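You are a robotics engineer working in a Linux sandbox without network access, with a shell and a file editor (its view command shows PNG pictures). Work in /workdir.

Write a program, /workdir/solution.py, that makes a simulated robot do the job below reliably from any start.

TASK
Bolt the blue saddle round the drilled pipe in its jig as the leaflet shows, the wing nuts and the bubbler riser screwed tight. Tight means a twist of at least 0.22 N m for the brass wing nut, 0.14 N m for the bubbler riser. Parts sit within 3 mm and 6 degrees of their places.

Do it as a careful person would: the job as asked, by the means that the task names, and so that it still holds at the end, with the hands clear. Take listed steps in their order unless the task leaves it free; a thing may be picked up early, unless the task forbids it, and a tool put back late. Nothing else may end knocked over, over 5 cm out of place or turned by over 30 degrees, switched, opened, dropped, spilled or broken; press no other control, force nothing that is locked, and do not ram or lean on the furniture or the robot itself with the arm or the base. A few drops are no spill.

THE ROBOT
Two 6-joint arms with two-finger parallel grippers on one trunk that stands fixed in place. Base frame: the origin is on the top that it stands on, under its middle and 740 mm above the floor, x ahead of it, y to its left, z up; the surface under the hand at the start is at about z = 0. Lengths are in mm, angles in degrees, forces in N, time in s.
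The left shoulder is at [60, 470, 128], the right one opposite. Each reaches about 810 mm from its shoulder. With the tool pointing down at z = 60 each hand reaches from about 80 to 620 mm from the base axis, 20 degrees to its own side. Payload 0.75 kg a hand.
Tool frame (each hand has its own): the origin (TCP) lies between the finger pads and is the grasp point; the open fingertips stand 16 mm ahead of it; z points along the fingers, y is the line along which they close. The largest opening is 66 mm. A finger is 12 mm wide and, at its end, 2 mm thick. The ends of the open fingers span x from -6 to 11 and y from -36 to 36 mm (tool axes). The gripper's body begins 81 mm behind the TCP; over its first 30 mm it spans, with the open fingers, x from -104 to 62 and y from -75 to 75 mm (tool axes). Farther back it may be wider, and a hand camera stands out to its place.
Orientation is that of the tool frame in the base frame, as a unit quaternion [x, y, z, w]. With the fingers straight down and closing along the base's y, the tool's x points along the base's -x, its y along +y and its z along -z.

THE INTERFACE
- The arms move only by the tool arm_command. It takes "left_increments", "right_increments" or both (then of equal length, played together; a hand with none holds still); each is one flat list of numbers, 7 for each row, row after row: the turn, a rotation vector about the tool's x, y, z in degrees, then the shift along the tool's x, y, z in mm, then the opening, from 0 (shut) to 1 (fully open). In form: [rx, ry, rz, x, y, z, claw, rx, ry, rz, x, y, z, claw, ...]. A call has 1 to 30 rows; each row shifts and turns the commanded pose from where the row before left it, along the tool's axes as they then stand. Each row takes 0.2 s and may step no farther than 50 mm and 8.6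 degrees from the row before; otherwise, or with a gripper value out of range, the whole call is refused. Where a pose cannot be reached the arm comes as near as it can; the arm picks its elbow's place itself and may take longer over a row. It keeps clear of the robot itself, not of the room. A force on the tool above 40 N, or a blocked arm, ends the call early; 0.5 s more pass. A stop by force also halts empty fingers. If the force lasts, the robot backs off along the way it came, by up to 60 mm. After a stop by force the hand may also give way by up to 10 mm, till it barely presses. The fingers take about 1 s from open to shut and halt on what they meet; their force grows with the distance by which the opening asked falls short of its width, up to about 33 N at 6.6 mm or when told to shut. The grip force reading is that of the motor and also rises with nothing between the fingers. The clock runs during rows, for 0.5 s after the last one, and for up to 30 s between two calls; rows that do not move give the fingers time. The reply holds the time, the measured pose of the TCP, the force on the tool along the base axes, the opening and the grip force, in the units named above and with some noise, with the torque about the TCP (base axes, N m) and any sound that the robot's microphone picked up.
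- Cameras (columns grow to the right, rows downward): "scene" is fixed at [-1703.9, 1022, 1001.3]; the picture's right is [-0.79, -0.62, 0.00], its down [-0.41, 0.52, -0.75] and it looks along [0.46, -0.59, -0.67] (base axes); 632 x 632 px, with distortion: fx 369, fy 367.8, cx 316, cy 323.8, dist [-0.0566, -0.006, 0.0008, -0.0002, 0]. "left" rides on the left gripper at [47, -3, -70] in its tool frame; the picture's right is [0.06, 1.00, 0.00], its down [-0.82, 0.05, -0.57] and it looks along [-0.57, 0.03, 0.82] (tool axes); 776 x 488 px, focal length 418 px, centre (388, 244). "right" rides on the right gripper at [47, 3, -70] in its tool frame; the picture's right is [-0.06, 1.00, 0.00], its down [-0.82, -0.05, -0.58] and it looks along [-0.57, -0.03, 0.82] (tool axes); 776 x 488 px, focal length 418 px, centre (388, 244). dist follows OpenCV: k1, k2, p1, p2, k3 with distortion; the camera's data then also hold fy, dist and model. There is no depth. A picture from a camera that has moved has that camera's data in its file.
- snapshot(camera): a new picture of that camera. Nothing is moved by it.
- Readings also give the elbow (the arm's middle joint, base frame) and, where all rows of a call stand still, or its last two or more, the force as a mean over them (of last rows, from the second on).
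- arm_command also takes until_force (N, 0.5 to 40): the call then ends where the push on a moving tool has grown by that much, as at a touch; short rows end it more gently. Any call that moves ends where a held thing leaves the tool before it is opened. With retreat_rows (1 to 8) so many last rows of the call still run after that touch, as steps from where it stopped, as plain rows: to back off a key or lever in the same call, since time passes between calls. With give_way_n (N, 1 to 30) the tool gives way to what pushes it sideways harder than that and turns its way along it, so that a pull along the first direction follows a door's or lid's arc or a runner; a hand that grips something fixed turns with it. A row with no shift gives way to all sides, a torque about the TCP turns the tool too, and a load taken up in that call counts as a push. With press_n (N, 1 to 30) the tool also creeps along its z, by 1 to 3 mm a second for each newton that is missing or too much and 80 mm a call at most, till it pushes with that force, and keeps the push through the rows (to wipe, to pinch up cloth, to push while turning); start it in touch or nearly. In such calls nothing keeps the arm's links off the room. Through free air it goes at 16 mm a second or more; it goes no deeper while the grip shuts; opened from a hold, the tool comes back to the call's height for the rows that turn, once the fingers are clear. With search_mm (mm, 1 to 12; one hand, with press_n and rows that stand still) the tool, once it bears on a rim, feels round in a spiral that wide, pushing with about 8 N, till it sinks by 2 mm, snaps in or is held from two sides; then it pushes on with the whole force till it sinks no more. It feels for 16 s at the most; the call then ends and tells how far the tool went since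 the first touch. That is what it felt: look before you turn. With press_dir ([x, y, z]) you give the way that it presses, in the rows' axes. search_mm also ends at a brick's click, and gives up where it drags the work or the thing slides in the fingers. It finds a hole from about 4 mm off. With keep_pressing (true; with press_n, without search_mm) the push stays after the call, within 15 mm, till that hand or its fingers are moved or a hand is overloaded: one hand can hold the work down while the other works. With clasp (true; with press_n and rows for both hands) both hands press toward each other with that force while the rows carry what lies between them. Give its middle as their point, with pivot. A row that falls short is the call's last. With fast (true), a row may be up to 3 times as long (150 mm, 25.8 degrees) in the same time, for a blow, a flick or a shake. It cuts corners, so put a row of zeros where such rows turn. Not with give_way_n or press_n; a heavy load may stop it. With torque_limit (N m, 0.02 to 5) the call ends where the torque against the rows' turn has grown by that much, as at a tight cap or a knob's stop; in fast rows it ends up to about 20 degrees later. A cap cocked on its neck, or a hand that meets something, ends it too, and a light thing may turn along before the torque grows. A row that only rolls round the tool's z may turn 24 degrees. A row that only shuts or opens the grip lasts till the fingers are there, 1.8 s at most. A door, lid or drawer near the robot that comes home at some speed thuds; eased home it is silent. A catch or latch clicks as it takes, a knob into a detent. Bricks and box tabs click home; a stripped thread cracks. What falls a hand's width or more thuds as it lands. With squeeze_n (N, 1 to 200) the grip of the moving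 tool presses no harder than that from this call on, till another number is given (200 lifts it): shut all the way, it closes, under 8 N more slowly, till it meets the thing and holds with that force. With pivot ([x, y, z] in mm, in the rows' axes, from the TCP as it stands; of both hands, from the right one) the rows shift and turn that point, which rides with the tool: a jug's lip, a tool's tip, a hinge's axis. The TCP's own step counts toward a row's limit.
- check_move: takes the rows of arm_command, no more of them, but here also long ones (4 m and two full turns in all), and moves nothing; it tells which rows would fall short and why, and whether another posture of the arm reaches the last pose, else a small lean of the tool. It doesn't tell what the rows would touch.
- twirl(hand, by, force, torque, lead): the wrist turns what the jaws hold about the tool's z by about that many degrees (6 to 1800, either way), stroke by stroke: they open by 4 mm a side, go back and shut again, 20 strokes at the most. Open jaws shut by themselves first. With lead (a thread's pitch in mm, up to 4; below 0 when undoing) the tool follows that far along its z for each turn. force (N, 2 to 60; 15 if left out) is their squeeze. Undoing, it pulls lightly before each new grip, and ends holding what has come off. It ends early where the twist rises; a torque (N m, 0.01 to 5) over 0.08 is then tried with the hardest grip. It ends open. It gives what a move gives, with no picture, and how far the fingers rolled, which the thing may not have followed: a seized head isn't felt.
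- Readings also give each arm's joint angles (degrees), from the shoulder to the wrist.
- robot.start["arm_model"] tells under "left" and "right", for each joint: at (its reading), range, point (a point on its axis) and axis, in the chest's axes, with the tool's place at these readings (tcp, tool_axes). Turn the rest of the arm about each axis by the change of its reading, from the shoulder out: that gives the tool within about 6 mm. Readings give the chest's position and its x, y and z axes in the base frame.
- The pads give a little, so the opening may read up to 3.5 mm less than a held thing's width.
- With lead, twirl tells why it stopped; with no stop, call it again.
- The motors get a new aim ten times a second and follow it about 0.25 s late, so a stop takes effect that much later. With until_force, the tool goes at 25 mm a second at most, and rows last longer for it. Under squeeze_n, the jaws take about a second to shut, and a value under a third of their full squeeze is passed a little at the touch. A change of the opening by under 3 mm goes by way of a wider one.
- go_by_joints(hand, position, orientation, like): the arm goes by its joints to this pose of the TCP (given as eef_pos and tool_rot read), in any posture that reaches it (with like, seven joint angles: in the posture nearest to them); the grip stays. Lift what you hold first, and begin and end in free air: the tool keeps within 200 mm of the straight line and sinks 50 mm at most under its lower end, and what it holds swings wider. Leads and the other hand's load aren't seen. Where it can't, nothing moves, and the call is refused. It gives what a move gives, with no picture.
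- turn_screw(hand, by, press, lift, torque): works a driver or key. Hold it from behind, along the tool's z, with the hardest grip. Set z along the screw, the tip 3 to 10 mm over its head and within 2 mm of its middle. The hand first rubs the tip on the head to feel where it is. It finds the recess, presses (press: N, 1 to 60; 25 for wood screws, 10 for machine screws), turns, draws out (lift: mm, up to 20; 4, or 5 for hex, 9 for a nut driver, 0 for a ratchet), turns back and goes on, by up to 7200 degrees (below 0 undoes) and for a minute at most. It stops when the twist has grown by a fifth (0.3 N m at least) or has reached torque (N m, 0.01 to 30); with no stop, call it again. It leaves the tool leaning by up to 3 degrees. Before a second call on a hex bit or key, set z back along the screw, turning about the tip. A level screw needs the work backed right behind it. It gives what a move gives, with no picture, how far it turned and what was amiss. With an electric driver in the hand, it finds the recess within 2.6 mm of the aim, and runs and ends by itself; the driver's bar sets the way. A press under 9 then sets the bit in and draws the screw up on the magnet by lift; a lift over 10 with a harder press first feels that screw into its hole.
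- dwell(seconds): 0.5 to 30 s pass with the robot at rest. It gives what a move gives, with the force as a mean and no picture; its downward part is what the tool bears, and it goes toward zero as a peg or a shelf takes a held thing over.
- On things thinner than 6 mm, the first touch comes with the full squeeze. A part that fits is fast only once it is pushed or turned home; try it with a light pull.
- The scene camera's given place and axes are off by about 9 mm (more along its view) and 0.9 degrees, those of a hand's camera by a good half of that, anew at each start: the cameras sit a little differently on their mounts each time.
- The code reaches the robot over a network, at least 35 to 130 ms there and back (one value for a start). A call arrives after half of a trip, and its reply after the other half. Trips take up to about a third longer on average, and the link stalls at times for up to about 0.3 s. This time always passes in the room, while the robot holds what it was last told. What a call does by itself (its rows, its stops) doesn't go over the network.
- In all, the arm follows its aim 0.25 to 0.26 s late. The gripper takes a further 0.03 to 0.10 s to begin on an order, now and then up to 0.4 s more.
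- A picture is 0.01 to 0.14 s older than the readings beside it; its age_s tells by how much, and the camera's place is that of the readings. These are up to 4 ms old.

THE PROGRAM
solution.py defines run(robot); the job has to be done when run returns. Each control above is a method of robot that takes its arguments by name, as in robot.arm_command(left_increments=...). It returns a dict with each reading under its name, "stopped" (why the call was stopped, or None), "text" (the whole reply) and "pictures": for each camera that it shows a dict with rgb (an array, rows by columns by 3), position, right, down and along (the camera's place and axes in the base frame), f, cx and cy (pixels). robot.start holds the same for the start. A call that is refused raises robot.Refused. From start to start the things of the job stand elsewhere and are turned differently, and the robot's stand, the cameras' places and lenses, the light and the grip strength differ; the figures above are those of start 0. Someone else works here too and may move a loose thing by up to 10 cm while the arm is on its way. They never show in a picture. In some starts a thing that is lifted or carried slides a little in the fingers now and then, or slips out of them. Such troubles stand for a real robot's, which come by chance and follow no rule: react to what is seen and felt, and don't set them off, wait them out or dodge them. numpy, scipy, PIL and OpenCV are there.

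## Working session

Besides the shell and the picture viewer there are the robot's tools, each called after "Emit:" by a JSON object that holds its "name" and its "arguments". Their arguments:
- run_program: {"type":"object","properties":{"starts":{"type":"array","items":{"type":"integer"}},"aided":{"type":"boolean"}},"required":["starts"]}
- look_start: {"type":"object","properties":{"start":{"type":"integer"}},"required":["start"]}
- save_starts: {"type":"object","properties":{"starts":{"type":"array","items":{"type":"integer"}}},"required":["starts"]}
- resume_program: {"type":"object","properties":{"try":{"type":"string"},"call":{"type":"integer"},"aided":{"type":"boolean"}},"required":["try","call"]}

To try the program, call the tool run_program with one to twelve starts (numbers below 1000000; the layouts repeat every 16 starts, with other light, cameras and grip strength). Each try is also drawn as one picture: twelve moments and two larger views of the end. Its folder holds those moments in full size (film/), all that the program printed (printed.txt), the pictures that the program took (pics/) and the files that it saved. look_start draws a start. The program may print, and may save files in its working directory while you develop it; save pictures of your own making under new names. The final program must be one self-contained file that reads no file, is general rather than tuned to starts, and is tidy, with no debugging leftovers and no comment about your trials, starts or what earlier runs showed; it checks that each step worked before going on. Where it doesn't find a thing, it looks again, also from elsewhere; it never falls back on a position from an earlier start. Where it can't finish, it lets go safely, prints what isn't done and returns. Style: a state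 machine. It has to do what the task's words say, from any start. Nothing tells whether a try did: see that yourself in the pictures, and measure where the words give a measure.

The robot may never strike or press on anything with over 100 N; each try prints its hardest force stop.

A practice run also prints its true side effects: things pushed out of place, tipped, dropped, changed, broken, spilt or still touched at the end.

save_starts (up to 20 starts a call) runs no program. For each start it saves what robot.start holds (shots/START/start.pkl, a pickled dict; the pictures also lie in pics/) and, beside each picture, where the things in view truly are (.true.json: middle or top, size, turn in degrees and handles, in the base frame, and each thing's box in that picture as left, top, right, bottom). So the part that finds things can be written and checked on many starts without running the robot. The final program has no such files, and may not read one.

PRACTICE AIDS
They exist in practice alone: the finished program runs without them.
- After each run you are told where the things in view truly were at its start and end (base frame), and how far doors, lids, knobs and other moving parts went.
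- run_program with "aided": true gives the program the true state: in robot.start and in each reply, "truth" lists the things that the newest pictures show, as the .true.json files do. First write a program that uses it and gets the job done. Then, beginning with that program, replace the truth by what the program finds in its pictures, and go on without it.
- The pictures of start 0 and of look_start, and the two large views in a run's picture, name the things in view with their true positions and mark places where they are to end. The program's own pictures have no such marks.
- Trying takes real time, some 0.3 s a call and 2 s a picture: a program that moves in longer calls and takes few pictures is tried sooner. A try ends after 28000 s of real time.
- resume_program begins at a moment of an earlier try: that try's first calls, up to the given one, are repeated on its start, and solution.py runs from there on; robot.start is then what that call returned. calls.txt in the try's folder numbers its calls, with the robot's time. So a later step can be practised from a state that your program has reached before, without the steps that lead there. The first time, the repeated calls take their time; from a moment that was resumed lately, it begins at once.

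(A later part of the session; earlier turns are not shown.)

```bash
cd /workdir; python3 dev/t141.py '043_*'; head -5 runs/043_start2037/calls.txt | cut -c1-400; echo ...; tail -60 runs/043_start2037/calls.txt | cut -c1-260; cat dev/t142.py
```

```text
1 3.0 s arm_command
2 3.8 s go_by_joints
3 4.7 s arm_command
4 6.7 s arm_command
5 7.0 s snapshot
...
675 894.8 s snapshot
676 896.1 s arm_command
677 897.1 s arm_command
678 898.1 s arm_command
679 899.4 s arm_command
680 900.6 s arm_command
681 900.9 s snapshot
682 904.7 s arm_command
683 905.4 s go_by_joints
684 905.7 s snapshot
685 907.7 s arm_command
686 907.9 s snapshot
687 909.3 s arm_command
688 910.2 s arm_command
689 911.2 s arm_command
690 912.2 s arm_command
691 913.5 s arm_command
692 914.5 s arm_command
693 915.3 s arm_command
694 916.2 s arm_command
695 925.6 s arm_command
696 928.4 s arm_command
697 930.4 s arm_command
698 931.8 s arm_command
699 933.2 s arm_command
700 933.4 s snapshot
701 938.8 s arm_command
702 939.6 s go_by_joints
703 939.9 s snapshot
704 942.0 s arm_command
705 943.0 s arm_command
706 949.6 s arm_command
707 952.3 s arm_command
708 953.3 s arm_command
709 956.8 s arm_command
710 957.7 s arm_command
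711 967.1 s arm_command
712 969.9 s arm_command
713 970.8 s arm_command
714 974.3 s arm_command
715 975.3 s arm_command
716 981.5 s arm_command
717 982.7 s arm_command
718 983.9 s arm_command
719 985.0 s arm_command
720 986.2 s arm_command
721 987.2 s arm_command
722 988.7 s arm_command
723 989.5 s go_by_joints
724 992.5 s arm_command
725 993.2 s go_by_joints
726 993.5 s snapshot
727 995.6 s arm_command
728 996.6 s arm_command
729 997.6 s arm_command
730 998.8 s arm_command
731 999.7 s arm_command
732 1001.3 s arm_command
733 1002.1 s go_by_joints
734 1003.1 s arm_command
"""t142.py RUN lo hi [cols] [scale] : contact sheet of the right pictures"""
import sys,glob,cv2,numpy as np,os
d='/workdir/runs/'+sys.argv[1];lo,hi=int(sys.argv[2]),int(sys.argv[3]);cols=int(sys.argv[4]) if len(sys.argv)>4 else 6
fs=sorted(glob.glob(d+'/pics/*_right.png'),key=lambda f:int(os.path.basename(f).split('_')[0]))
tiles=[];W=1800//cols
for f in fs:
    n=int(os.path.basename(f).split('_')[0])
    if lo<=n<=hi:
        im=cv2.resize(cv2.imread(f)[0:400,128:648],(W,W*400//520),interpolation=cv2.INTER_AREA)
        cv2.putText(im,str(n),(4,im.shape[0]-6),0,0.6,(0,255,255),2);tiles.append(im)
while len(tiles)%cols: tiles.append(tiles[0]*0)
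cv2.imwrite('/workdir/v/a.png',np.vstack([np.hstack(tiles[i:i+cols]) for i in range(0,len(tiles),cols)]))
print(len(tiles))
```

View /workdir/v/a.png

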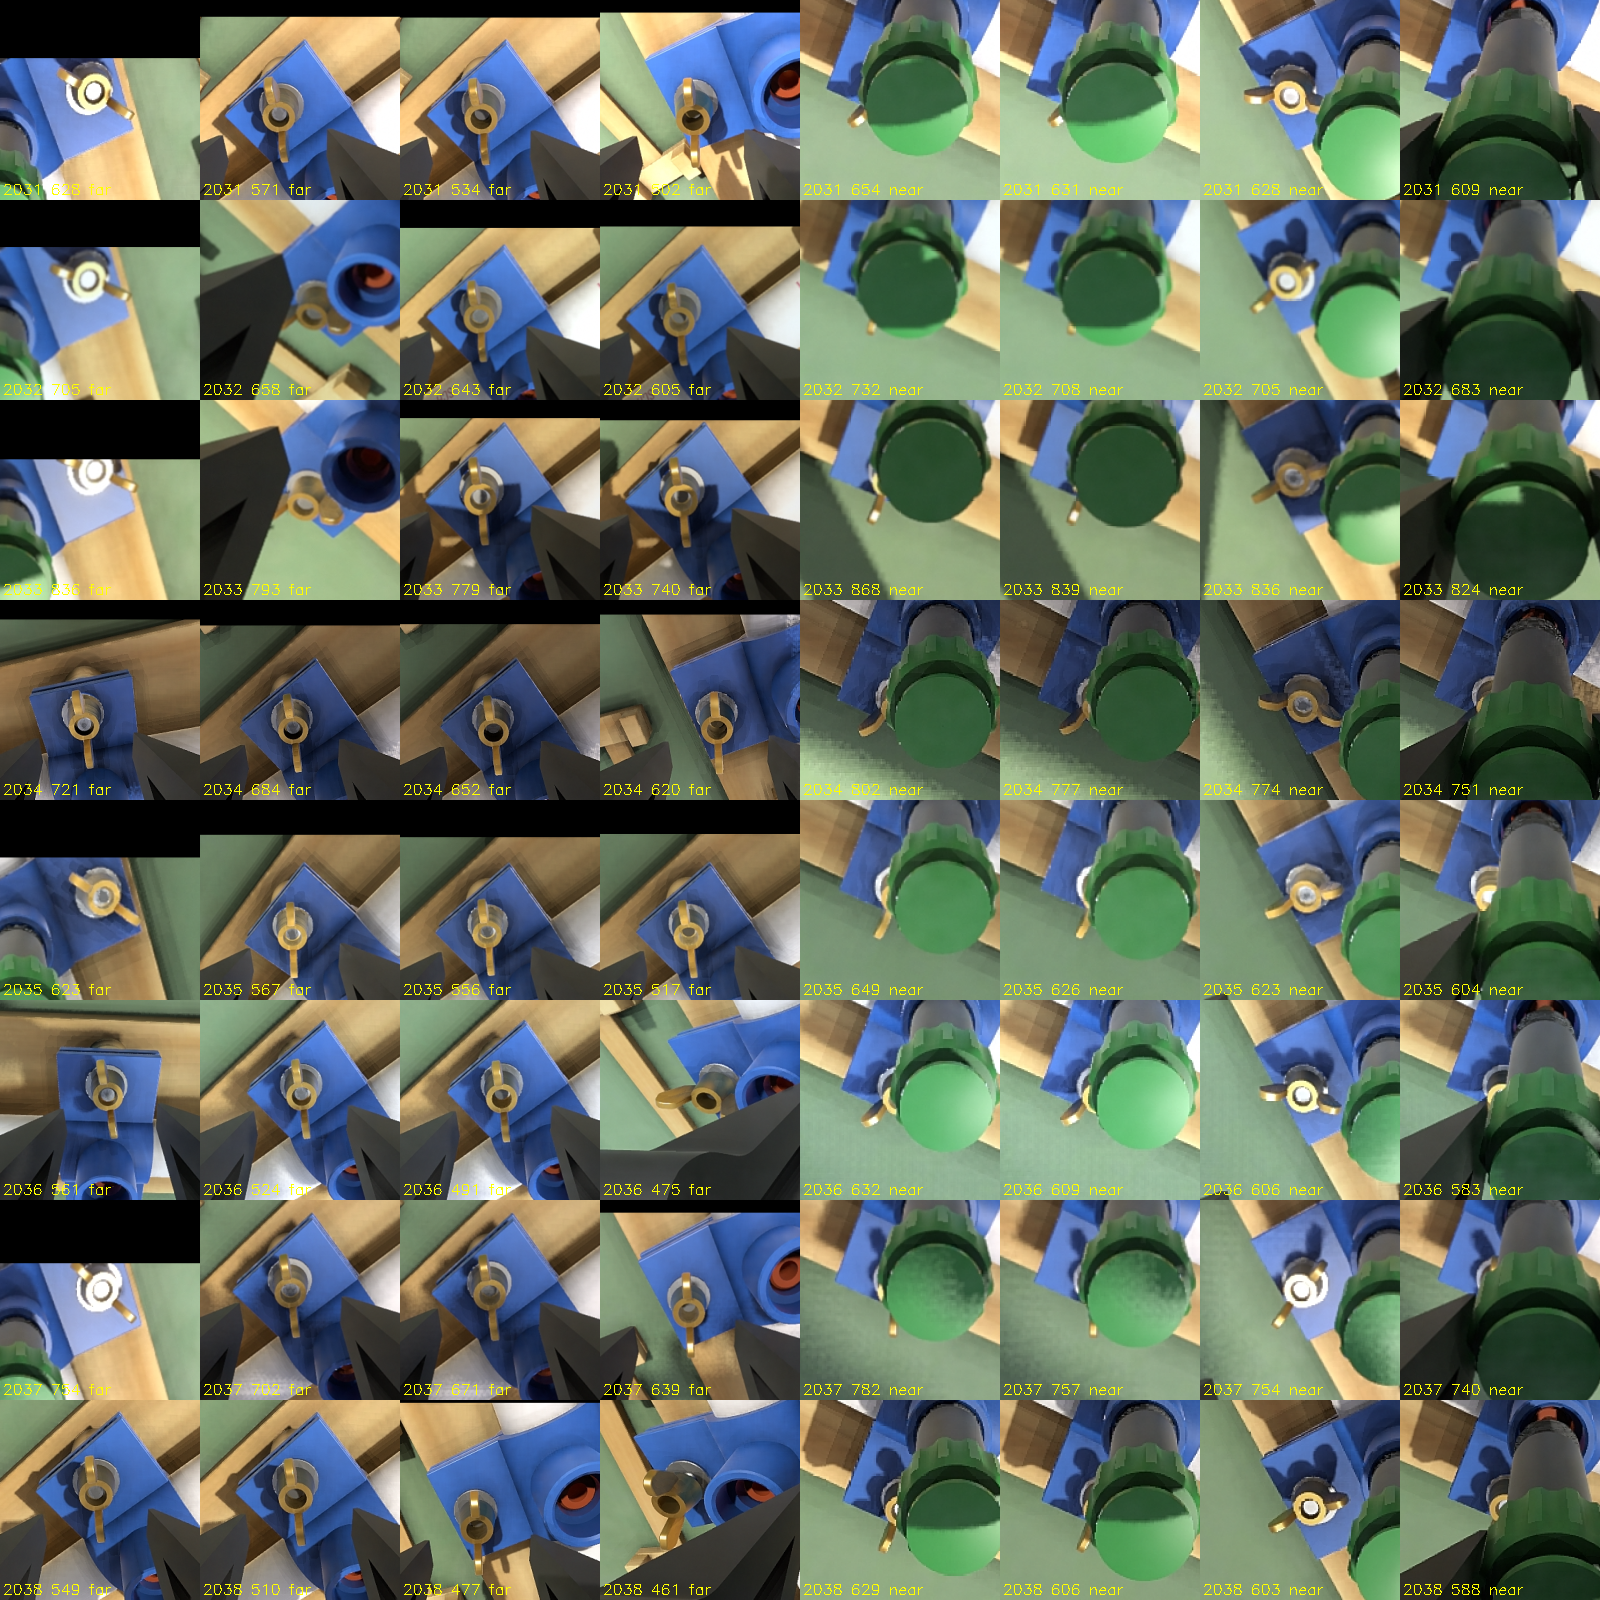

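```bash
cd /workdir; grep -n "not in the hand" -B14 -A6 solution.py; grep -n -i "tight" solution.py
```

```text
1594-        return [other for other in self.things if other is not thing and other is not self.load]
1595-
1596-    def lose(self, thing, reason):
1597-        self.things.remove(thing)
1598-        return Gone(thing, reason)
1599-
1600-    # ---- moving and looking
1601-
1602-    def confirm(self, went=True):
1603-        """After a move: the arm was not stopped, and the load is still between the fingers."""
1604-        if self.load:
1605-            self.load.pose = self.arm.tool @ self.hold
1606-            if self.arm.opening < max(0.5 * self.grip.width - 1.5, 0.8):
1607-                load, self.load = self.load, None
1608:                raise self.lose(load, "is not in the hand")
1609-        if not went:
1610-            raise Trouble("the arm was stopped")
1611-
1612-    def travel(self, goal, claw=None):
1613-        arm = self.arm
1614-        solids = hand_solids(round(max(claw or 0, arm.opening))) + ([self.load.mesh.box.moved(self.hold)] if self.load else [])
1090:        """Makeshift grips on whatever of it stands out toward the hand, for a part that lies in a tight spot."""
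1117:    A part with a thread has its pitch, the twist that makes it tight, and the handle by which it is turned.
1124:        self.part, self.tight, self.passes, self.turned = None, False, 0, 0.0
1132:        return bool(self.part) and (self.tight or not self.twist)
2168:        return self.tighten if step.part else self.fetch
2261:    def tighten(self):
2262:        """Screw a part on. It is tight when, seen at its seat and turned once more, it bears its twist at once.
2270:                other.tight &= other.kind is not step.kind
2274:            step.tight = firm
2275:        if step.tight and step.kind is NUTS:
2278:        if not step.tight and step.passes > 9:
2279:            raise Trouble(f"the {step.kind.name} does not get tight")
2310:        print("Done: the saddle is bolted round the pipe; the wing nuts and the riser are tight.")
```

```bash
cd /workdir; sed -n 1,30p solution.py; echo ...; sed -n 1940,2315p solution.py
```

```text
import heapq
import re
import time
from contextlib import suppress
from functools import cache, cached_property, lru_cache
from itertools import product

import cv2
import numpy as np
from scipy.spatial import ConvexHull
from scipy.spatial.transform import Rotation


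# ---------------------------------------------------------------- geometry (mm, degrees)

def turn(vector):
    return cv2.Rodrigues(np.radians(np.asarray(vector, float)))[0]


def turn_of(matrix):
    return Rotation.from_matrix(matrix[:3, :3]).as_rotvec(degrees=True)


def pose(x=0.0, y=0.0, z=0.0, rx=0.0, ry=0.0, rz=0.0):
    """A shift with a turn given as a rotation vector."""
    out = np.eye(4)
    out[:3, :3] = turn([rx, ry, rz])
    out[:3, 3] = x, y, z
    return out

...
        for command in arm.swivel(apply(hold, step.handle.point), axis[:3, 3], np.arange(arm.q[5] + 4, WRIST_END + 10, 4)):
            self.confirm(arm.send([command], hold=2))
            twists.append(arm.reply["right_wrist_torque"][2] - WRIST_FRICTION)
            if twists[-1] > 1.5 * step.twist + 0.04 or len(twists) >= 12 and np.mean(twists[-12:]) > step.twist:
                return True
            if twists[-1] < max(twists) - 0.28 or norm(gap(arm.tool @ hold, start)[:3]) > 4.5:
                break
        return False

    def wind_nut(self, step):
        """Push a wing nut round by some half turns, with the fingers as a fork between its wings.
        Tells how far it turned and whether its twist was met."""
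        arm, nut = self.arm, step.part
        fork, gap_width, play, lift, end = inv(pose(z=14) @ DOWN @ pose(-3, 0, -FINGERTIP)), 16, 43, 13.5, 125

        def over(wrists, heights):
            return helix(arm, self.jig.pose @ step.aim(), fork, wrists, heights)

        def between_wings():
            return wrap(arm.joints(pose(*nut.pose[:3, 3], rz=yaw_of(nut.pose)) @ inv(fork))[5] + 75, 180) - 75

        expected = step.height
        self.travel(over([between_wings()], expected + 24)[0], 34)
        self.inspect(step, self.look())
        start = between_wings()
        self.move(over([start], step.height + lift + 2)[0], claw=gap_width, hold=1)
        if step.height > max(expected + 2, step.release - 1.5):
            self.start_thread(step, nut.pose)
            nut.seat = inv(self.jig.pose) @ arm.tool @ self.hold
            self.let_go()
            raise Trouble("the wing nut had not taken its thread")
        height, way_in, turned = max(min(step.height, expected + 0.5), 0), [], 0
        for _ in range(int(np.clip(round(2 * height / step.pitch), 2, 5))):
            self.confirm(arm.follow(way_in + over(start, height + np.array([5, 0])), learn=False, fast=True))
            if (arm.tool @ fork)[2, 3] > step.seat[2, 3] + height + 4:
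                raise Trouble("the fingers did not get between the wings")
            axis, fast = self.jig.pose @ step.aim(), bool(height > 2)
            commands = arm.swivel(apply(fork, step.handle.point), axis[:3, 3], steps_to(arm.q[5], end, 24 if fast else 8.2))
            free = self.turned_freely(arm.send(commands, torque_limit=step.twist, fast=fast))
            firm = not free and self.twist_home(step, axis, fork)
            wrist, astray = arm.q[5], norm(gap(arm.tool @ fork, axis)[:2]) > 3.5
            turned += wrist - play - start
            height -= step.pitch * (wrist - play - start) / 360
            nut.seat = inv(self.jig.pose) @ over([wrist - play], height)[0] @ fork
            self.move_jig()
            way_out = over(wrist - np.array([20, 30, 35, 35]), height + np.array([0, 7, lift, lift]))
            if not free or astray:
                arm.send(arm.swivel(apply(fork, step.handle.point), axis[:3, 3], [wrist - 20]), gap_width + 3)
                break
            start = wrist - play - 180
            way_in = way_out + over([*steps_to(wrist - 35, start, 24), start], height + lift)
        self.confirm(arm.follow(way_out + [pose(z=12) @ way_out[-1]], learn=False, fast=True))
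        return turned, firm

    def wind_riser(self, step):
        """Screw the riser in by its head, gripping it anew for each turn.
        Tells how far the hand turned until the twist rose, and whether the twist was met."""
        arm, grip = self.arm, Grip(step.handle, step.handle.depths[0])
        self.hold = hold = grip.hold

        def over(wrists, heights):
            return helix(arm, self.jig.pose @ step.aim(), hold, wrists, heights)

        self.travel(over([-WRIST_END], step.height + HOVER)[0], FULL_OPENING)
        self.inspect(step, self.look())
        height, turned = step.height, 0
        self.move(over([-WRIST_END], height)[0], claw=grip.opening, step=12)
        for _ in range(int(np.clip(round(height / step.pitch) + 2, 2, 4))):
            arm.send([], 0, hold=1)
            axis = self.jig.pose @ step.aim()
            free = self.drive(step, axis, height - 1, step.twist, fast=bool(height > 6))
            turned += arm.q[5] + WRIST_END
            height -= step.pitch * (arm.q[5] + WRIST_END) / 360
            firm = not free and self.twist_home(step, axis, hold)
            step.part.seat[2, 3] = step.seat[2, 3] + height
            arm.send([], grip.opening, hold=1)
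            if firm:
                break
            self.confirm(arm.follow(over(steps_to(arm.q[5], -WRIST_END, 24), height), learn=False, fast=True))
        self.move_jig()
        self.move(pose(z=HOVER) @ arm.tool, step=12)
        arm.resync()
        return turned, firm


# ---------------------------------------------------------------- the job, as a state machine

SURVEY = [(50, 190, 330, -8, 0), (80, 210, 310, 0, 0), (78, 340, 310, 0, 0), (60, 440, 310, 15, 0), (38, 380, 310, 0, 0),
          (40, 380, 310, 0, 90), (10, 380, 310, 0, 90), (-20, 320, 310, 0, 90), (-30, 200, 310, 0, 90),
          (25, 200, 310, 0, 40), (0, 300, 310, 0, -40), (-5, 440, 310, 15, -160), (50, 380, 310, 0, -160)]
TOUR = [(200, -110, 0, 0), (220, -60, 15, -10), (280, 10, 25, 15), (230, 45, -15, 0), (170, 80, -5, -20),
        (220, 110, 15, 0), (200, 170, 0, 10)]
BENCH = (40, 570, -670, 200)
LEAFLET_EDGES = (530, -200), (400, -880)
PATIENCE = 12
STOCK = {PIPES: 1, OUTLETS: 1, LOWERS: 1, RACKS: 1, RISERS: 1, GROMMETS: 1, NUTS: 2, BOLTS: 2, WASHERS: 2}


class Job:
    """Each state does its work and returns the next state. Too many setbacks in one step end the job."""

    def __init__(self, robot):
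        self.robot, self.hand = robot, Hand(robot)
        self.steps = leaflet_steps()
        self.step = self.trouble = None
        self.progress = self.setbacks = 0
        self.overview, self.astray, self.vain = [], {}, []
        self.pipe_is_true = self.disturbed = self.dropped = False

    @property
    def mishaps(self):
        return Trouble, self.robot.Refused, np.linalg.LinAlgError

    def run(self, state):
        while state:
            try:
                state = state()
            except self.mishaps as trouble:
                print("Setback:", trouble)
                self.trouble, self.setbacks = trouble, self.setbacks + 1
                if isinstance(trouble, Gone):
                    self.astray[trouble.thing.kind] = trouble.thing
                    self.vain.append(trouble.thing.middle)
                state = self.recover if self.setbacks < PATIENCE else self.give_up

    def step_for(self, kind):
        return next(step for step in self.steps if step.kind is kind)

    def sweep(self):
        pictures = []
        for view in SURVEY:
            self.hand.move(radial(*view), claw=FULL_OPENING)
            pictures.append(self.hand.arm.look())
        self.overview = pictures[:]
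        return pictures

    def take_in(self, pictures, kind, fallen=False):
        """Add the things of a kind that are not known yet."""
        things = self.hand.things
        missing = STOCK.get(kind, 1) - sum(thing.kind is kind for thing in things)
        found = search(pictures, kind, things, BENCH, missing, fallen, 0.55) if missing else []
        things += found

    def pursue(self, pictures, kind, area, least, trust):
        """Add one thing of a kind, however it lies. Others look like it from afar, so each is looked at from near by;
        what rests on the table is trusted more, and what lies where the hand has reached in vain less."""
        def credit(thing):
            grounded = apply(thing.pose, kind.mesh.points)[:, 2].min() < 2
            return thing.merit + 0.07 * grounded - 0.15 * sum(norm(thing.middle - point) < 20 for point in self.vain)

        hand, found = self.hand, []
        hints = search(pictures, kind, hand.things, area, 5, True, least)
        for hint in sorted(hints, key=lambda hint: -credit(hint) * (0.5 + hint.share)):
            near = hand.look_at(hint.middle, 160 + 1.5 * kind.size, 3)
            found += search(near, kind, hand.things, square(hint.middle, 10 + kind.size), 1, True, 0.5)
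            if found and credit(found[-1]) > 0.62:
                break
        found = sorted((thing for thing in found if credit(thing) > trust), key=credit)[-1:]
        hand.things += found
        return bool(found)

    # ---- states

    def park_left(self):
        """The left arm is not needed; it goes out of the way."""
        start, shoulder = self.robot.start, SHOULDER[:2] * [1, -1]
        at, axes = np.array(start["left_eef_pos"]), Rotation.from_quat(start["left_tool_rot"]).as_matrix()
        if at[1] < shoulder[1] - 70:
            rows = []
            for goal in (np.r_[shoulder + 380 * unit(at[:2] - shoulder), 290], np.r_[shoulder + [340, 0], 290]):
                count = int(norm(goal - at) / 45) + 1
                rows += [0, 0, 0, *((goal - at) @ axes / count).tolist(), 1] * count
                at = goal
            self.robot.arm_command(left_increments=rows)
        return self.survey

    def survey(self):
        """Calibrate at the jig, and find what stands on the bench."""
        hand = self.hand
        arm, calibration = hand.arm, hand.calibration
        del hand.things[2:]
        arm.resync()
        hand.move(raised(arm, arm.tool, 310 - arm.tool[2, 3]), claw=FULL_OPENING)
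        pictures = self.sweep()
        if not any(calibration.spot_jig(pictures[i], hand.jig.pose[:2, 3]) for i in (0, 9, 12, 1)):
            raise Trouble("the jig is not to be seen")
        for picture in pictures:
            arm.register(picture)
            calibration.see_jig(picture)
        hand.move_jig()
        arm.cast = colour_cast(pictures)
        for picture in pictures:
            arm.register(picture)
        hand.things += [hand.jig, *(spot_leaflet(pictures, edge) for edge in LEAFLET_EDGES)]
        for view in TOUR:
            tool = viewpoint(apply(hand.jig.pose, [0, 0, 30]), *view)
            if np.isfinite(awkwardness(arm, tool, tool) + Space(hand.things).crowding(tool, FULL_OPENING)):
                hand.travel(tool)
                pictures.append(hand.look())
        for picture in pictures:
            arm.register(picture)
        for kind in STOCK:
            self.take_in(pictures, kind)
        cradles = [Thing(CRADLE, pose(*t.pose[:2, 3], rz=yaw_of(t.pose)), CRADLES)
                   for t in hand.things if t.kind is PIPES and t.pose[2, 3] > 21]
        hand.things += cradles
        self.take_in(pictures, CRADLES)
        for kind in STOCK:
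            self.take_in(pictures, kind, fallen=True)
        return self.choose

    def choose(self):
        """Go on with the first step that is not done. Both wing nuts are started before they are run down in turns."""
        step = next((step for step in self.steps if not step.part), None)
        slack = [other for other in self.steps if other.part and not other.done]
        if slack and not (step and step.kind is slack[0].kind):
            step = max(slack, key=lambda other: other.height)
        self.step, progress = step, sum(bool(other.part) + other.done for other in self.steps)
        if not step:
            return self.finish
        if progress > self.progress:
            self.progress, self.setbacks = progress, 0
        if self.setbacks >= PATIENCE:
            return self.give_up
        if self.disturbed:
            return self.review
        if not self.pipe_is_true and (step.kind in (GROMMETS, OUTLETS) or step.part):
            return self.true_pipe
        return self.tighten if step.part else self.fetch

    def find(self):
        """Look for the step's part: first round the place where it was last, then all over the bench."""
        hand, kind = self.hand, self.step.kind
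        if kind in self.astray:
            stray = self.astray.pop(kind)
            hand.things, point = hand.others(stray), stray.middle * [1, 1, 0] + 10 * UP
            if self.pursue(hand.look_at(point, 280, 3), kind, square(point, 135), 0.42, 0.48):
                return self.fetch
        hand.travel(radial(*SURVEY[0]), FULL_OPENING)
        if self.pursue(self.sweep(), kind, BENCH, 0.3, 0):
            return self.fetch
        raise Trouble(f"no {kind.name} is to be seen")

    def fetch(self):
        """Take up a part for the step; if no grip can bring it straight to its seat, take it to set it down anew."""
        hand, step = self.hand, self.step
        loose = [thing for thing in hand.things if thing.kind is step.kind and thing.seat is None]
        if not loose or step.kind in self.astray:
            return self.find
        thing = min(loose, key=lambda thing: norm(thing.middle - apply(hand.jig.pose, step.seat[:3, 3])))
        arm, space, grips = hand.arm, Space(hand.others(thing)), thing.grips()
        grip = choose_grip(arm, space, thing, [grip for grip in grips if grip.straight or not step.pitch],
                           lambda grip: hand.choose_place(step, grip, grip.hold, space)[2], hand.tried)
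        if grip:
            hand.pick(thing, grip)
            return self.fit
        spot = free_spot(self.overview, hand.others(thing))
        grip = choose_grip(arm, space, thing, grips + thing.pinches(),
                           lambda grip: choose_rest(arm, space, step.kind, spot, grip, grip.hold)[1], hand.tried)
        if not grip:
            raise hand.lose(thing, "can't be gripped where it lies")
        hand.pick(thing, grip)
        return self.set_down

    def set_down(self):
        """Leave the load on the table, where it is then found anew."""
        hand, part = self.hand, self.hand.load
        hand.set_down(free_spot(self.overview, hand.others()))
        self.astray[part.kind], self.setbacks = part, self.setbacks + 1
        return self.choose

    def fit(self):
        """Put the load in its place. If it slips out right over it, it may have dropped in; that must be clearly seen."""
        hand, step, part = self.hand, self.step, self.hand.load
        self.pipe_is_true &= step.kind is RISERS
        try:
            hand.insert(step)
        except Gone:
            if norm((inv(hand.jig.pose) @ part.pose)[:2, 3] - step.aim()[:2, 3]) > 6:
                raise
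            hand.things.append(part)
        lift = pose(z=step.release if step.pitch else 0, rz=yaw_of(inv(hand.jig.pose) @ part.pose))
        step.part, part.seat = part, pose(*step.aim()[:3, 3]) @ lift
        self.dropped = not hand.load
        hand.move_jig()
        hand.let_go()
        return self.check

    def check(self):
        """See that the part sits in its place, and how the parts sit on which later ones are centred."""
        hand, step, part = self.hand, self.step, self.step.part
        least, self.dropped = 0.5 if self.dropped else 0.3, False
        picture = hand.look()
        hand.inspect(step, picture, least)
        if not step.sits_well():
            step.part = part.seat = None
            raise Trouble(f"the {step.kind.name} sits badly")
        for base in {later.base for later in self.steps if later.base and later.base.part and not later.part} - {step}:
            hand.update(base, hand.measure(base, [picture]), 0.45)
        return self.choose

    def review(self):
        """Look again at the part that was laid in last, in case it has been disturbed."""
        fitted, self.disturbed = [step for step in self.steps if step.part], False
        if not fitted or fitted[-1].twist:
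            return self.choose
        self.step = fitted[-1]
        return self.check

    def true_pipe(self):
        """The pipe rolls easily; its hole must be on top before it is plugged, covered and clamped."""
        pipe = self.step_for(PIPES)
        self.pipe_is_true = not self.hand.true_pipe(pipe, covered=bool(self.step.part))
        if self.pipe_is_true:
            return self.choose
        for step in self.steps:
            if step.base is pipe and step.part:
                step.part.seat = step.aim()
        self.hand.move_jig()
        raise Trouble("the pipe does not lie true")

    def tighten(self):
        """Screw a part on. It is tight when, seen at its seat and turned once more, it bears its twist at once.
        Where one wing nut goes down, the other may come slack. Together they draw the outlet level."""
        hand, step = self.hand, self.step
        step.passes += 1
        turned, firm = (hand.wind_nut if step.kind is NUTS else hand.wind_riser)(step)
        step.turned += turned
        if turned > 60:
            for other in self.steps:
                other.tight &= other.kind is not step.kind
        elif firm and step.height > 0.6 * step.release > step.pitch * step.turned / 360:
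            raise Trouble(f"the {step.kind.name} binds before it is home")
        else:
            step.tight = firm
        if step.tight and step.kind is NUTS:
            self.step_for(OUTLETS).settle()
            hand.move_jig()
        if not step.tight and step.passes > 9:
            raise Trouble(f"the {step.kind.name} does not get tight")
        return self.choose

    def recover(self):
        """Get the hand clear of things again after a trouble. A part that won't go in is set down and gripped anew."""
        hand, arm = self.hand, self.hand.arm
        self.disturbed |= bool(norm(arm.tool[:2, 3] - hand.jig.pose[:2, 3]) < 130)
        if not hand.load and arm.opening < FULL_OPENING - 3:
            arm.send([], min(arm.opening + 6, FULL_OPENING), hold=1)
        if arm.tool[2, 3] < 200:
            arm.move(raised(arm, arm.tool, 50), step=12)
        arm.resync()
        hand.confirm()
        return self.set_down if hand.load else self.choose if self.step else self.survey

    def give_up(self):
        """Let go safely and tell what is left."""
        hand, arm = self.hand, self.hand.arm
        print("Not done:", ", ".join(step.kind.name for step in self.steps if not step.done), "-", self.trouble)
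        try:
            if hand.load:
                hand.set_down(free_spot(self.overview, hand.others()))
        except self.mishaps as trouble:
            print("The part in the hand could not be set down with care:", trouble)
        with suppress(*self.mishaps):
            arm.send([], min(arm.opening + 8, FULL_OPENING), hold=2)
            arm.move(raised(arm, arm.tool, 80), step=12)

    def finish(self):
        """Take the hand well away from the work."""
        self.hand.move(raised(self.hand.arm, self.hand.arm.tool, 80), claw=FULL_OPENING)
        print("Done: the saddle is bolted round the pipe; the wing nuts and the riser are tight.")


def run(robot):
    job = Job(robot)
    job.run(job.park_left)
```

```bash
cd /workdir; grep -n -i -E "open\(|imread|imwrite|pickle|json|truth|np\.load|print\(|trial|earlier|debug|TODO|start [0-9]|\brun [0-9]" solution.py; cmp solution.py runs/043_start2038/solution.py && cmp solution.py runs/042_start2023/solution.py && echo same; grep -n "twist" solution.py | head -20
```

```text
1116:    part of an earlier step. It is let go at the height release, and then has some play along and about its axes.
1280:def roll_by_print(picture, axes):
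1873:            roll = roll_by_print(picture, seen.pose)
2058:                print("Setback:", trouble)
2297:        print("Not done:", ", ".join(step.kind.name for step in self.steps if not step.done), "-", self.trouble)
2302:            print("The part in the hand could not be set down with care:", trouble)
2310:        print("Done: the saddle is bolted round the pipe; the wing nuts and the riser are tight.")
same
891:            span, twist = min(3 * blur, 45) * expected[2, 3] / picture.f, min(3 * np.sqrt(doubt[5, 5]), 6)
892:            poses = [nudged(expected, [0, 0, 0, 0, 0, a]) for a in np.linspace(-twist, twist, 9)]
1117:    A part with a thread has its pitch, the twist that makes it tight, and the handle by which it is turned.
1120:    def __init__(self, kind, seat, gates, release, play, pitch=0.0, twist=0.0, handle=None):
1123:        self.pitch, self.twist, self.handle = pitch, twist, handle
1132:        return bool(self.part) and (self.tight or not self.twist)
1935:    def twist_home(self, step, axis, hold):
1936:        """Turn on by small steps until the wrist bears well over the twist that is asked, or more than that twist
1938:        arm, twists = self.arm, []
1942:            twists.append(arm.reply["right_wrist_torque"][2] - WRIST_FRICTION)
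1943:            if twists[-1] > 1.5 * step.twist + 0.04 or len(twists) >= 12 and np.mean(twists[-12:]) > step.twist:
1945:            if twists[-1] < max(twists) - 0.28 or norm(gap(arm.tool @ hold, start)[:3]) > 4.5:
1951:        Tells how far it turned and whether its twist was met."""
1978:            free = self.turned_freely(arm.send(commands, torque_limit=step.twist, fast=fast))
1979:            firm = not free and self.twist_home(step, axis, fork)
1996:        Tells how far the hand turned until the twist rose, and whether the twist was met."""
2010:            free = self.drive(step, axis, height - 1, step.twist, fast=bool(height > 6))
2013:            firm = not free and self.twist_home(step, axis, hold)
2244:        if not fitted or fitted[-1].twist:
2262:        """Screw a part on. It is tight when, seen at its seat and turned once more, it bears its twist at once.
```

```bash
cd /workdir; grep -n "def leaflet_steps" -A22 solution.py | cut -c1-150; python3 dev/t142.py 042_start2025 130 290 8; cp v/a.png v/s2025.png; python3 dev/t142.py 042_start2030 60 380 9; cp v/a.png v/s2030.png; python3 dev/t142.py 043_start2033 220 520 9; cp v/a.png v/s2033.png
```

```text
1154:def leaflet_steps():
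1155-    sides = (POST_X, -POST_X)
1156-    bolts = [Step(BOLTS, pose(x, 0, POST_TOP - 5), [(5, None)], -2, (0.7, 0.7, 0.3, 1.5, 1.5, 10)) for x in sides]
1157-    lower = Step(LOWERS, pose(z=25.5, rz=90), [(25.6, None)], -1, (1, 1, 1, 1.5, 1.5, 1.5))
1158-    pipe = Step(PIPES, pose(z=47.6, rz=90), [(20, None)], 2, (1, 0.5, 0.7, 4, 0.5, 0.5))
1159-    grommet = Step(GROMMETS, pose(z=55.8), [(8.5, pipe), (2.5, pipe)], 0.5, (1, 1, 1, 5, 5, 1))
1160-    outlet = Step(OUTLETS, pose(z=49.3, rz=90), [(16.9, None), (7, grommet)], 0.7, (1, 1, 1, 3, 1, 1))
1161-    washers = [Step(WASHERS, pose(x, 0, 54.4), [(11.8, bolt)], 4, (0.7, 0.7, 2, 5, 5, 1)) for x, bolt in zip(sides, bolts)]
1162-    nuts = [Step(NUTS, pose(x, 0, 56.2), [(10, bolt)], 7, (0.7, 0.7, 1.5, 1.5, 1.5, 12), 1.25, 0.22,
1163-                 Handle((0, 0, 10), 14.5, (3,))) for x, bolt in zip(sides, bolts)]
1164-    riser = Step(RISERS, pose(z=82.6), [(10.8, outlet)], 6, (1, 1, 1.5, 1.5, 1.5, 1), 1.81, 0.14, RISERS.handles[0])
1165-    return [*bolts, lower, pipe, grommet, outlet, *washers, *nuts, riser]
1166-
1167-
1168-# ---------------------------------------------------------------- finding things in pictures
1169-
1170-def hiders(picture, thing, others):
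1171-    """Those of the other things that may stand between the camera and this one."""
1172-    eye, sight = picture.camera[:3, 3], thing.middle - picture.camera[:3, 3]
1173-    line = eye + np.linspace(0, 1, 30)[:, None] * sight
1174-    return [other.body(picture) for other in others if other.distance(line).min() < thing.kind.size]
1175-
1176-
32
63
63
```

View /workdir/v/s2025.png

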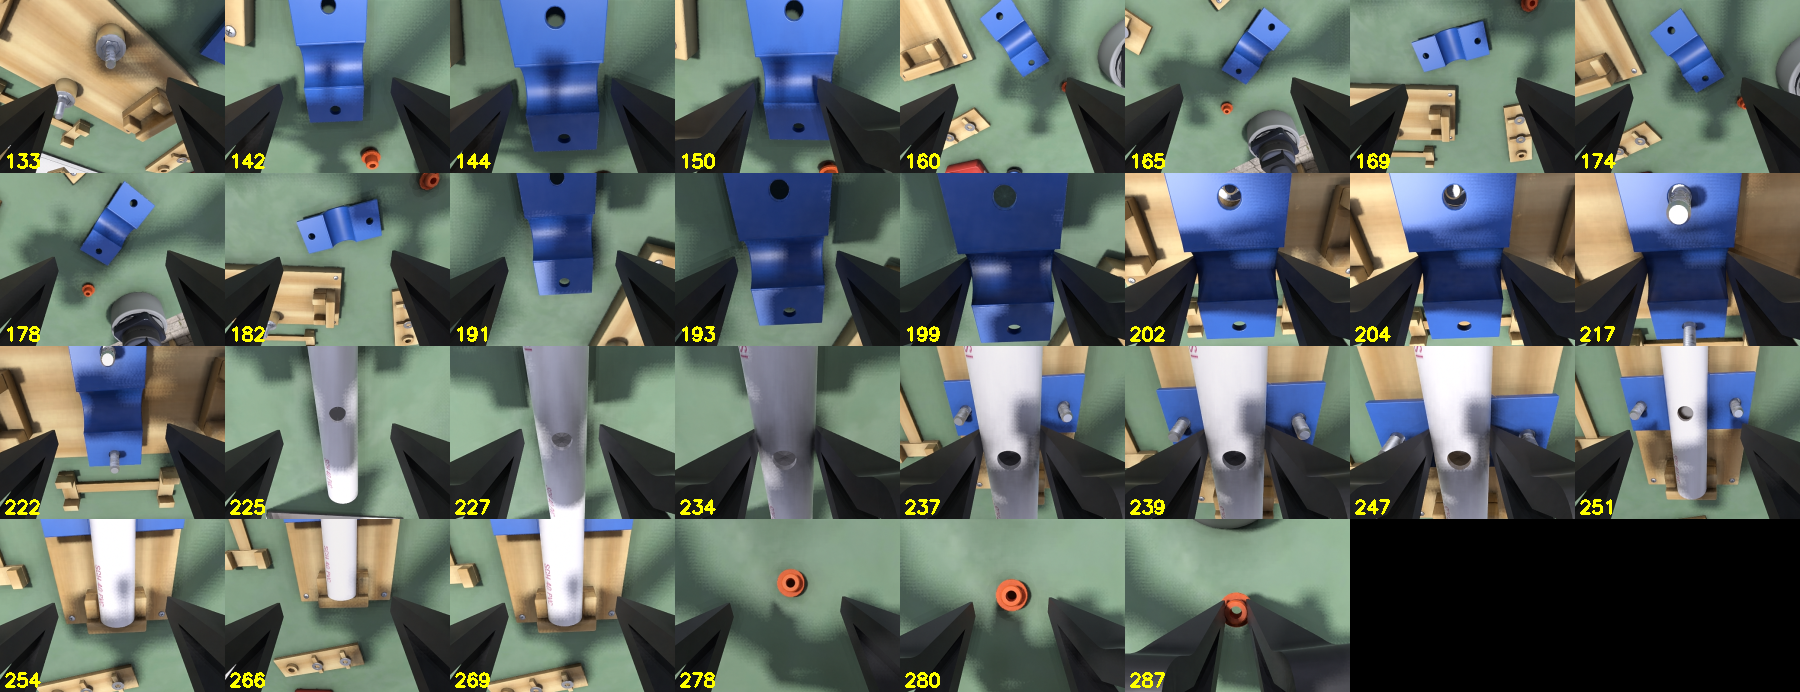

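View /workdir/v/s2030.png

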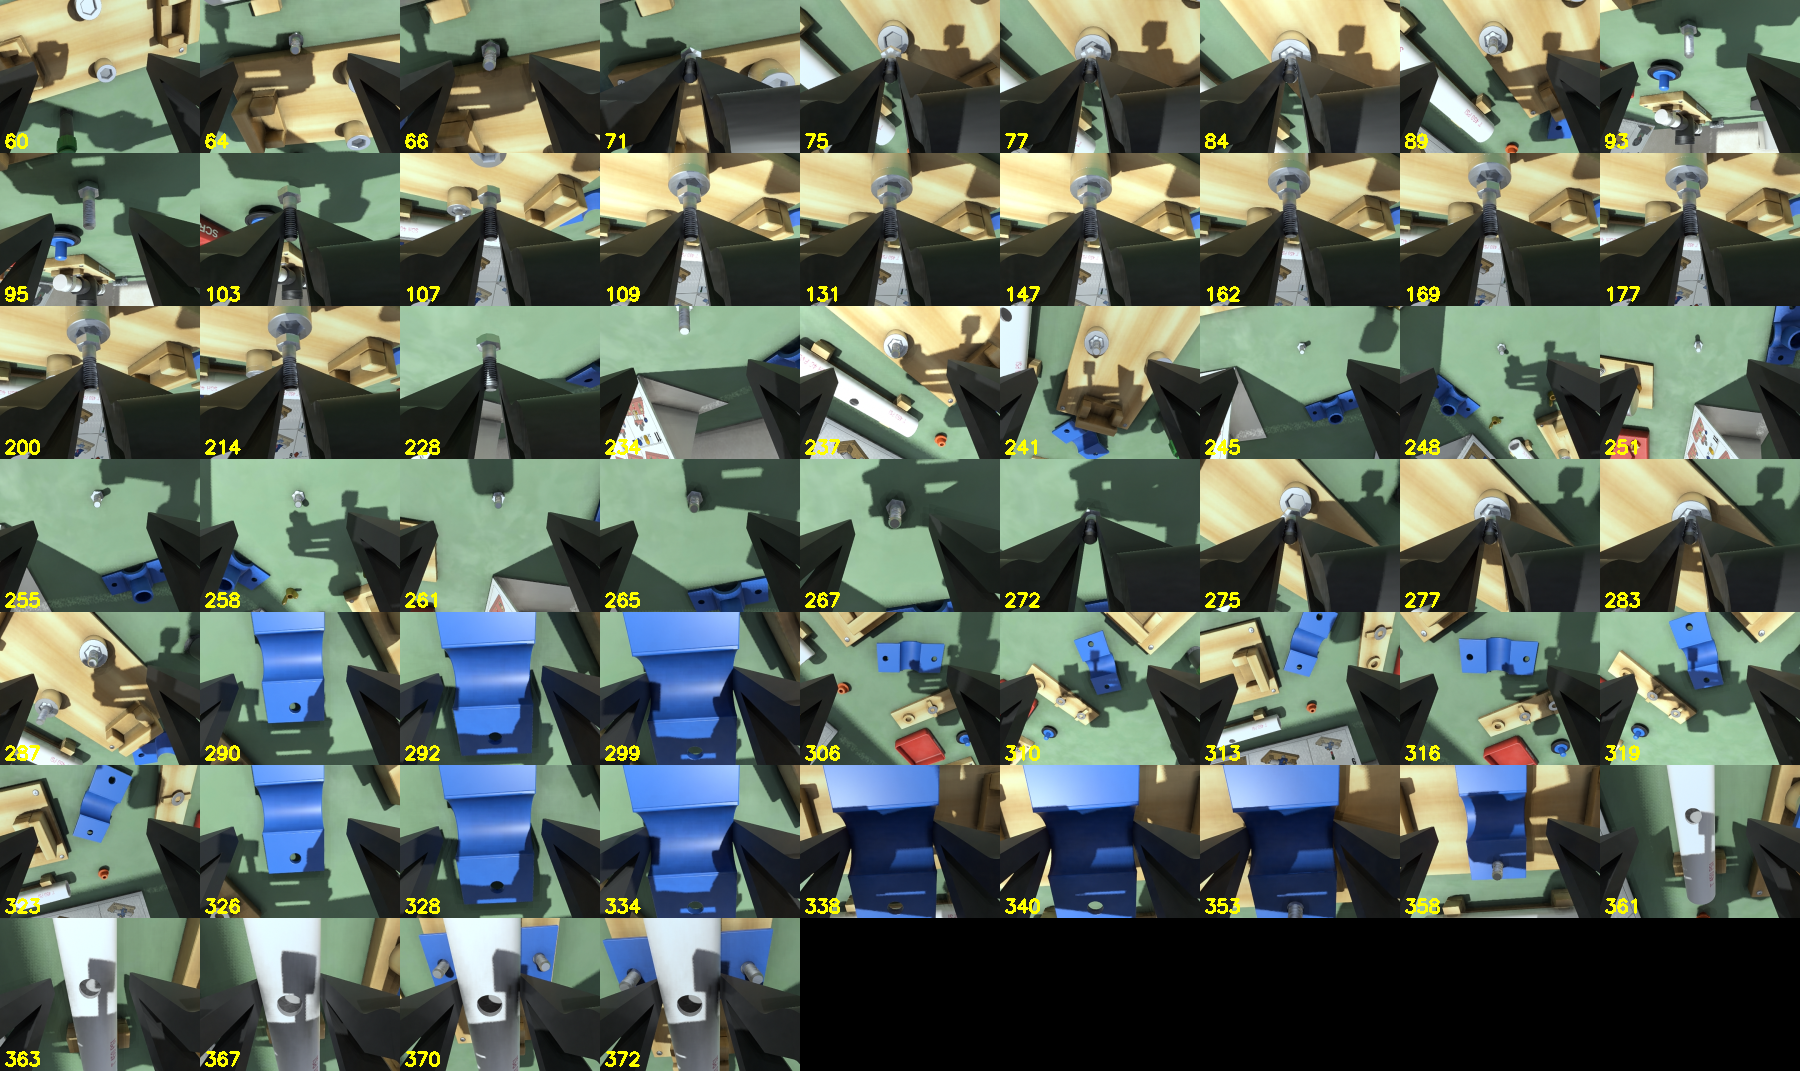

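View /workdir/v/s2033.png

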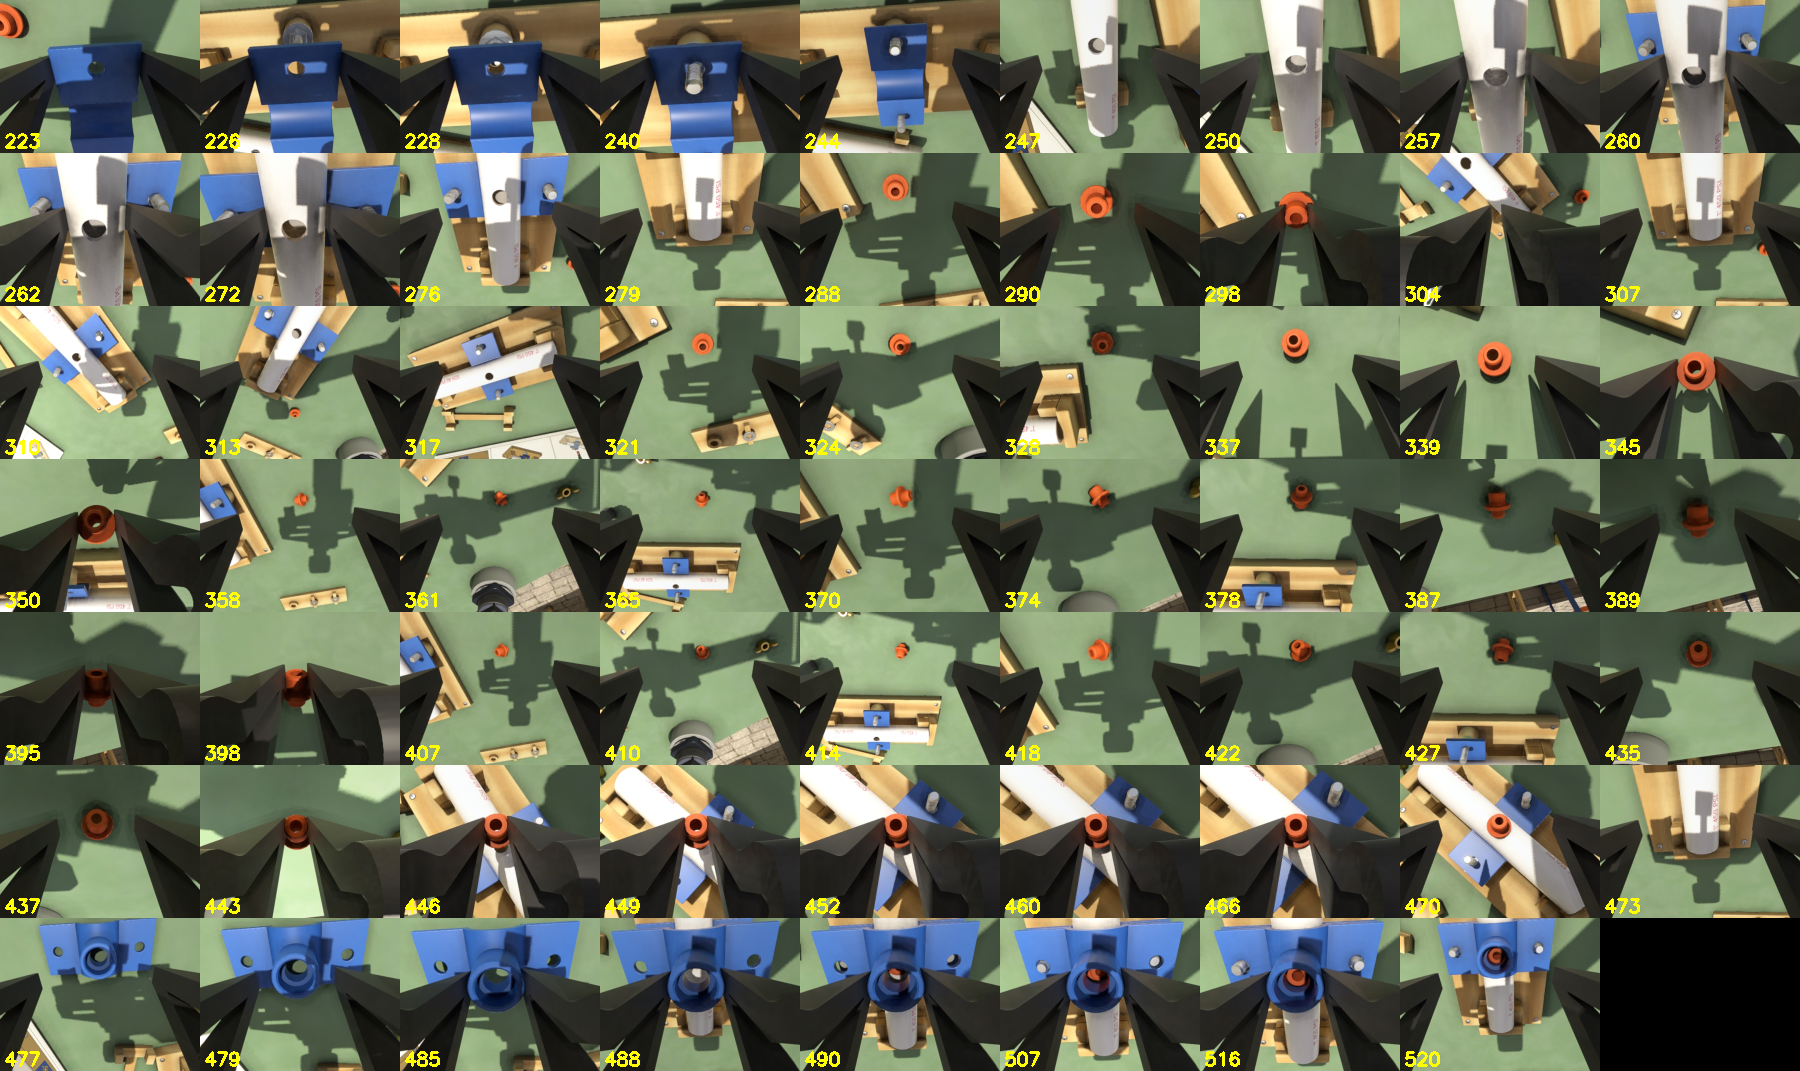

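```bash
cd /workdir; python3 dev/t142.py 043_start2034 200 450 9; cp v/a.png v/s2034.png; python3 dev/t142.py 043_start2037 420 640 9; cp v/a.png v/s2037.png; python3 dev/t142.py 042_start2027 290 620 9; cp v/a.png v/s2027.png
```

```text
63
45
72
```

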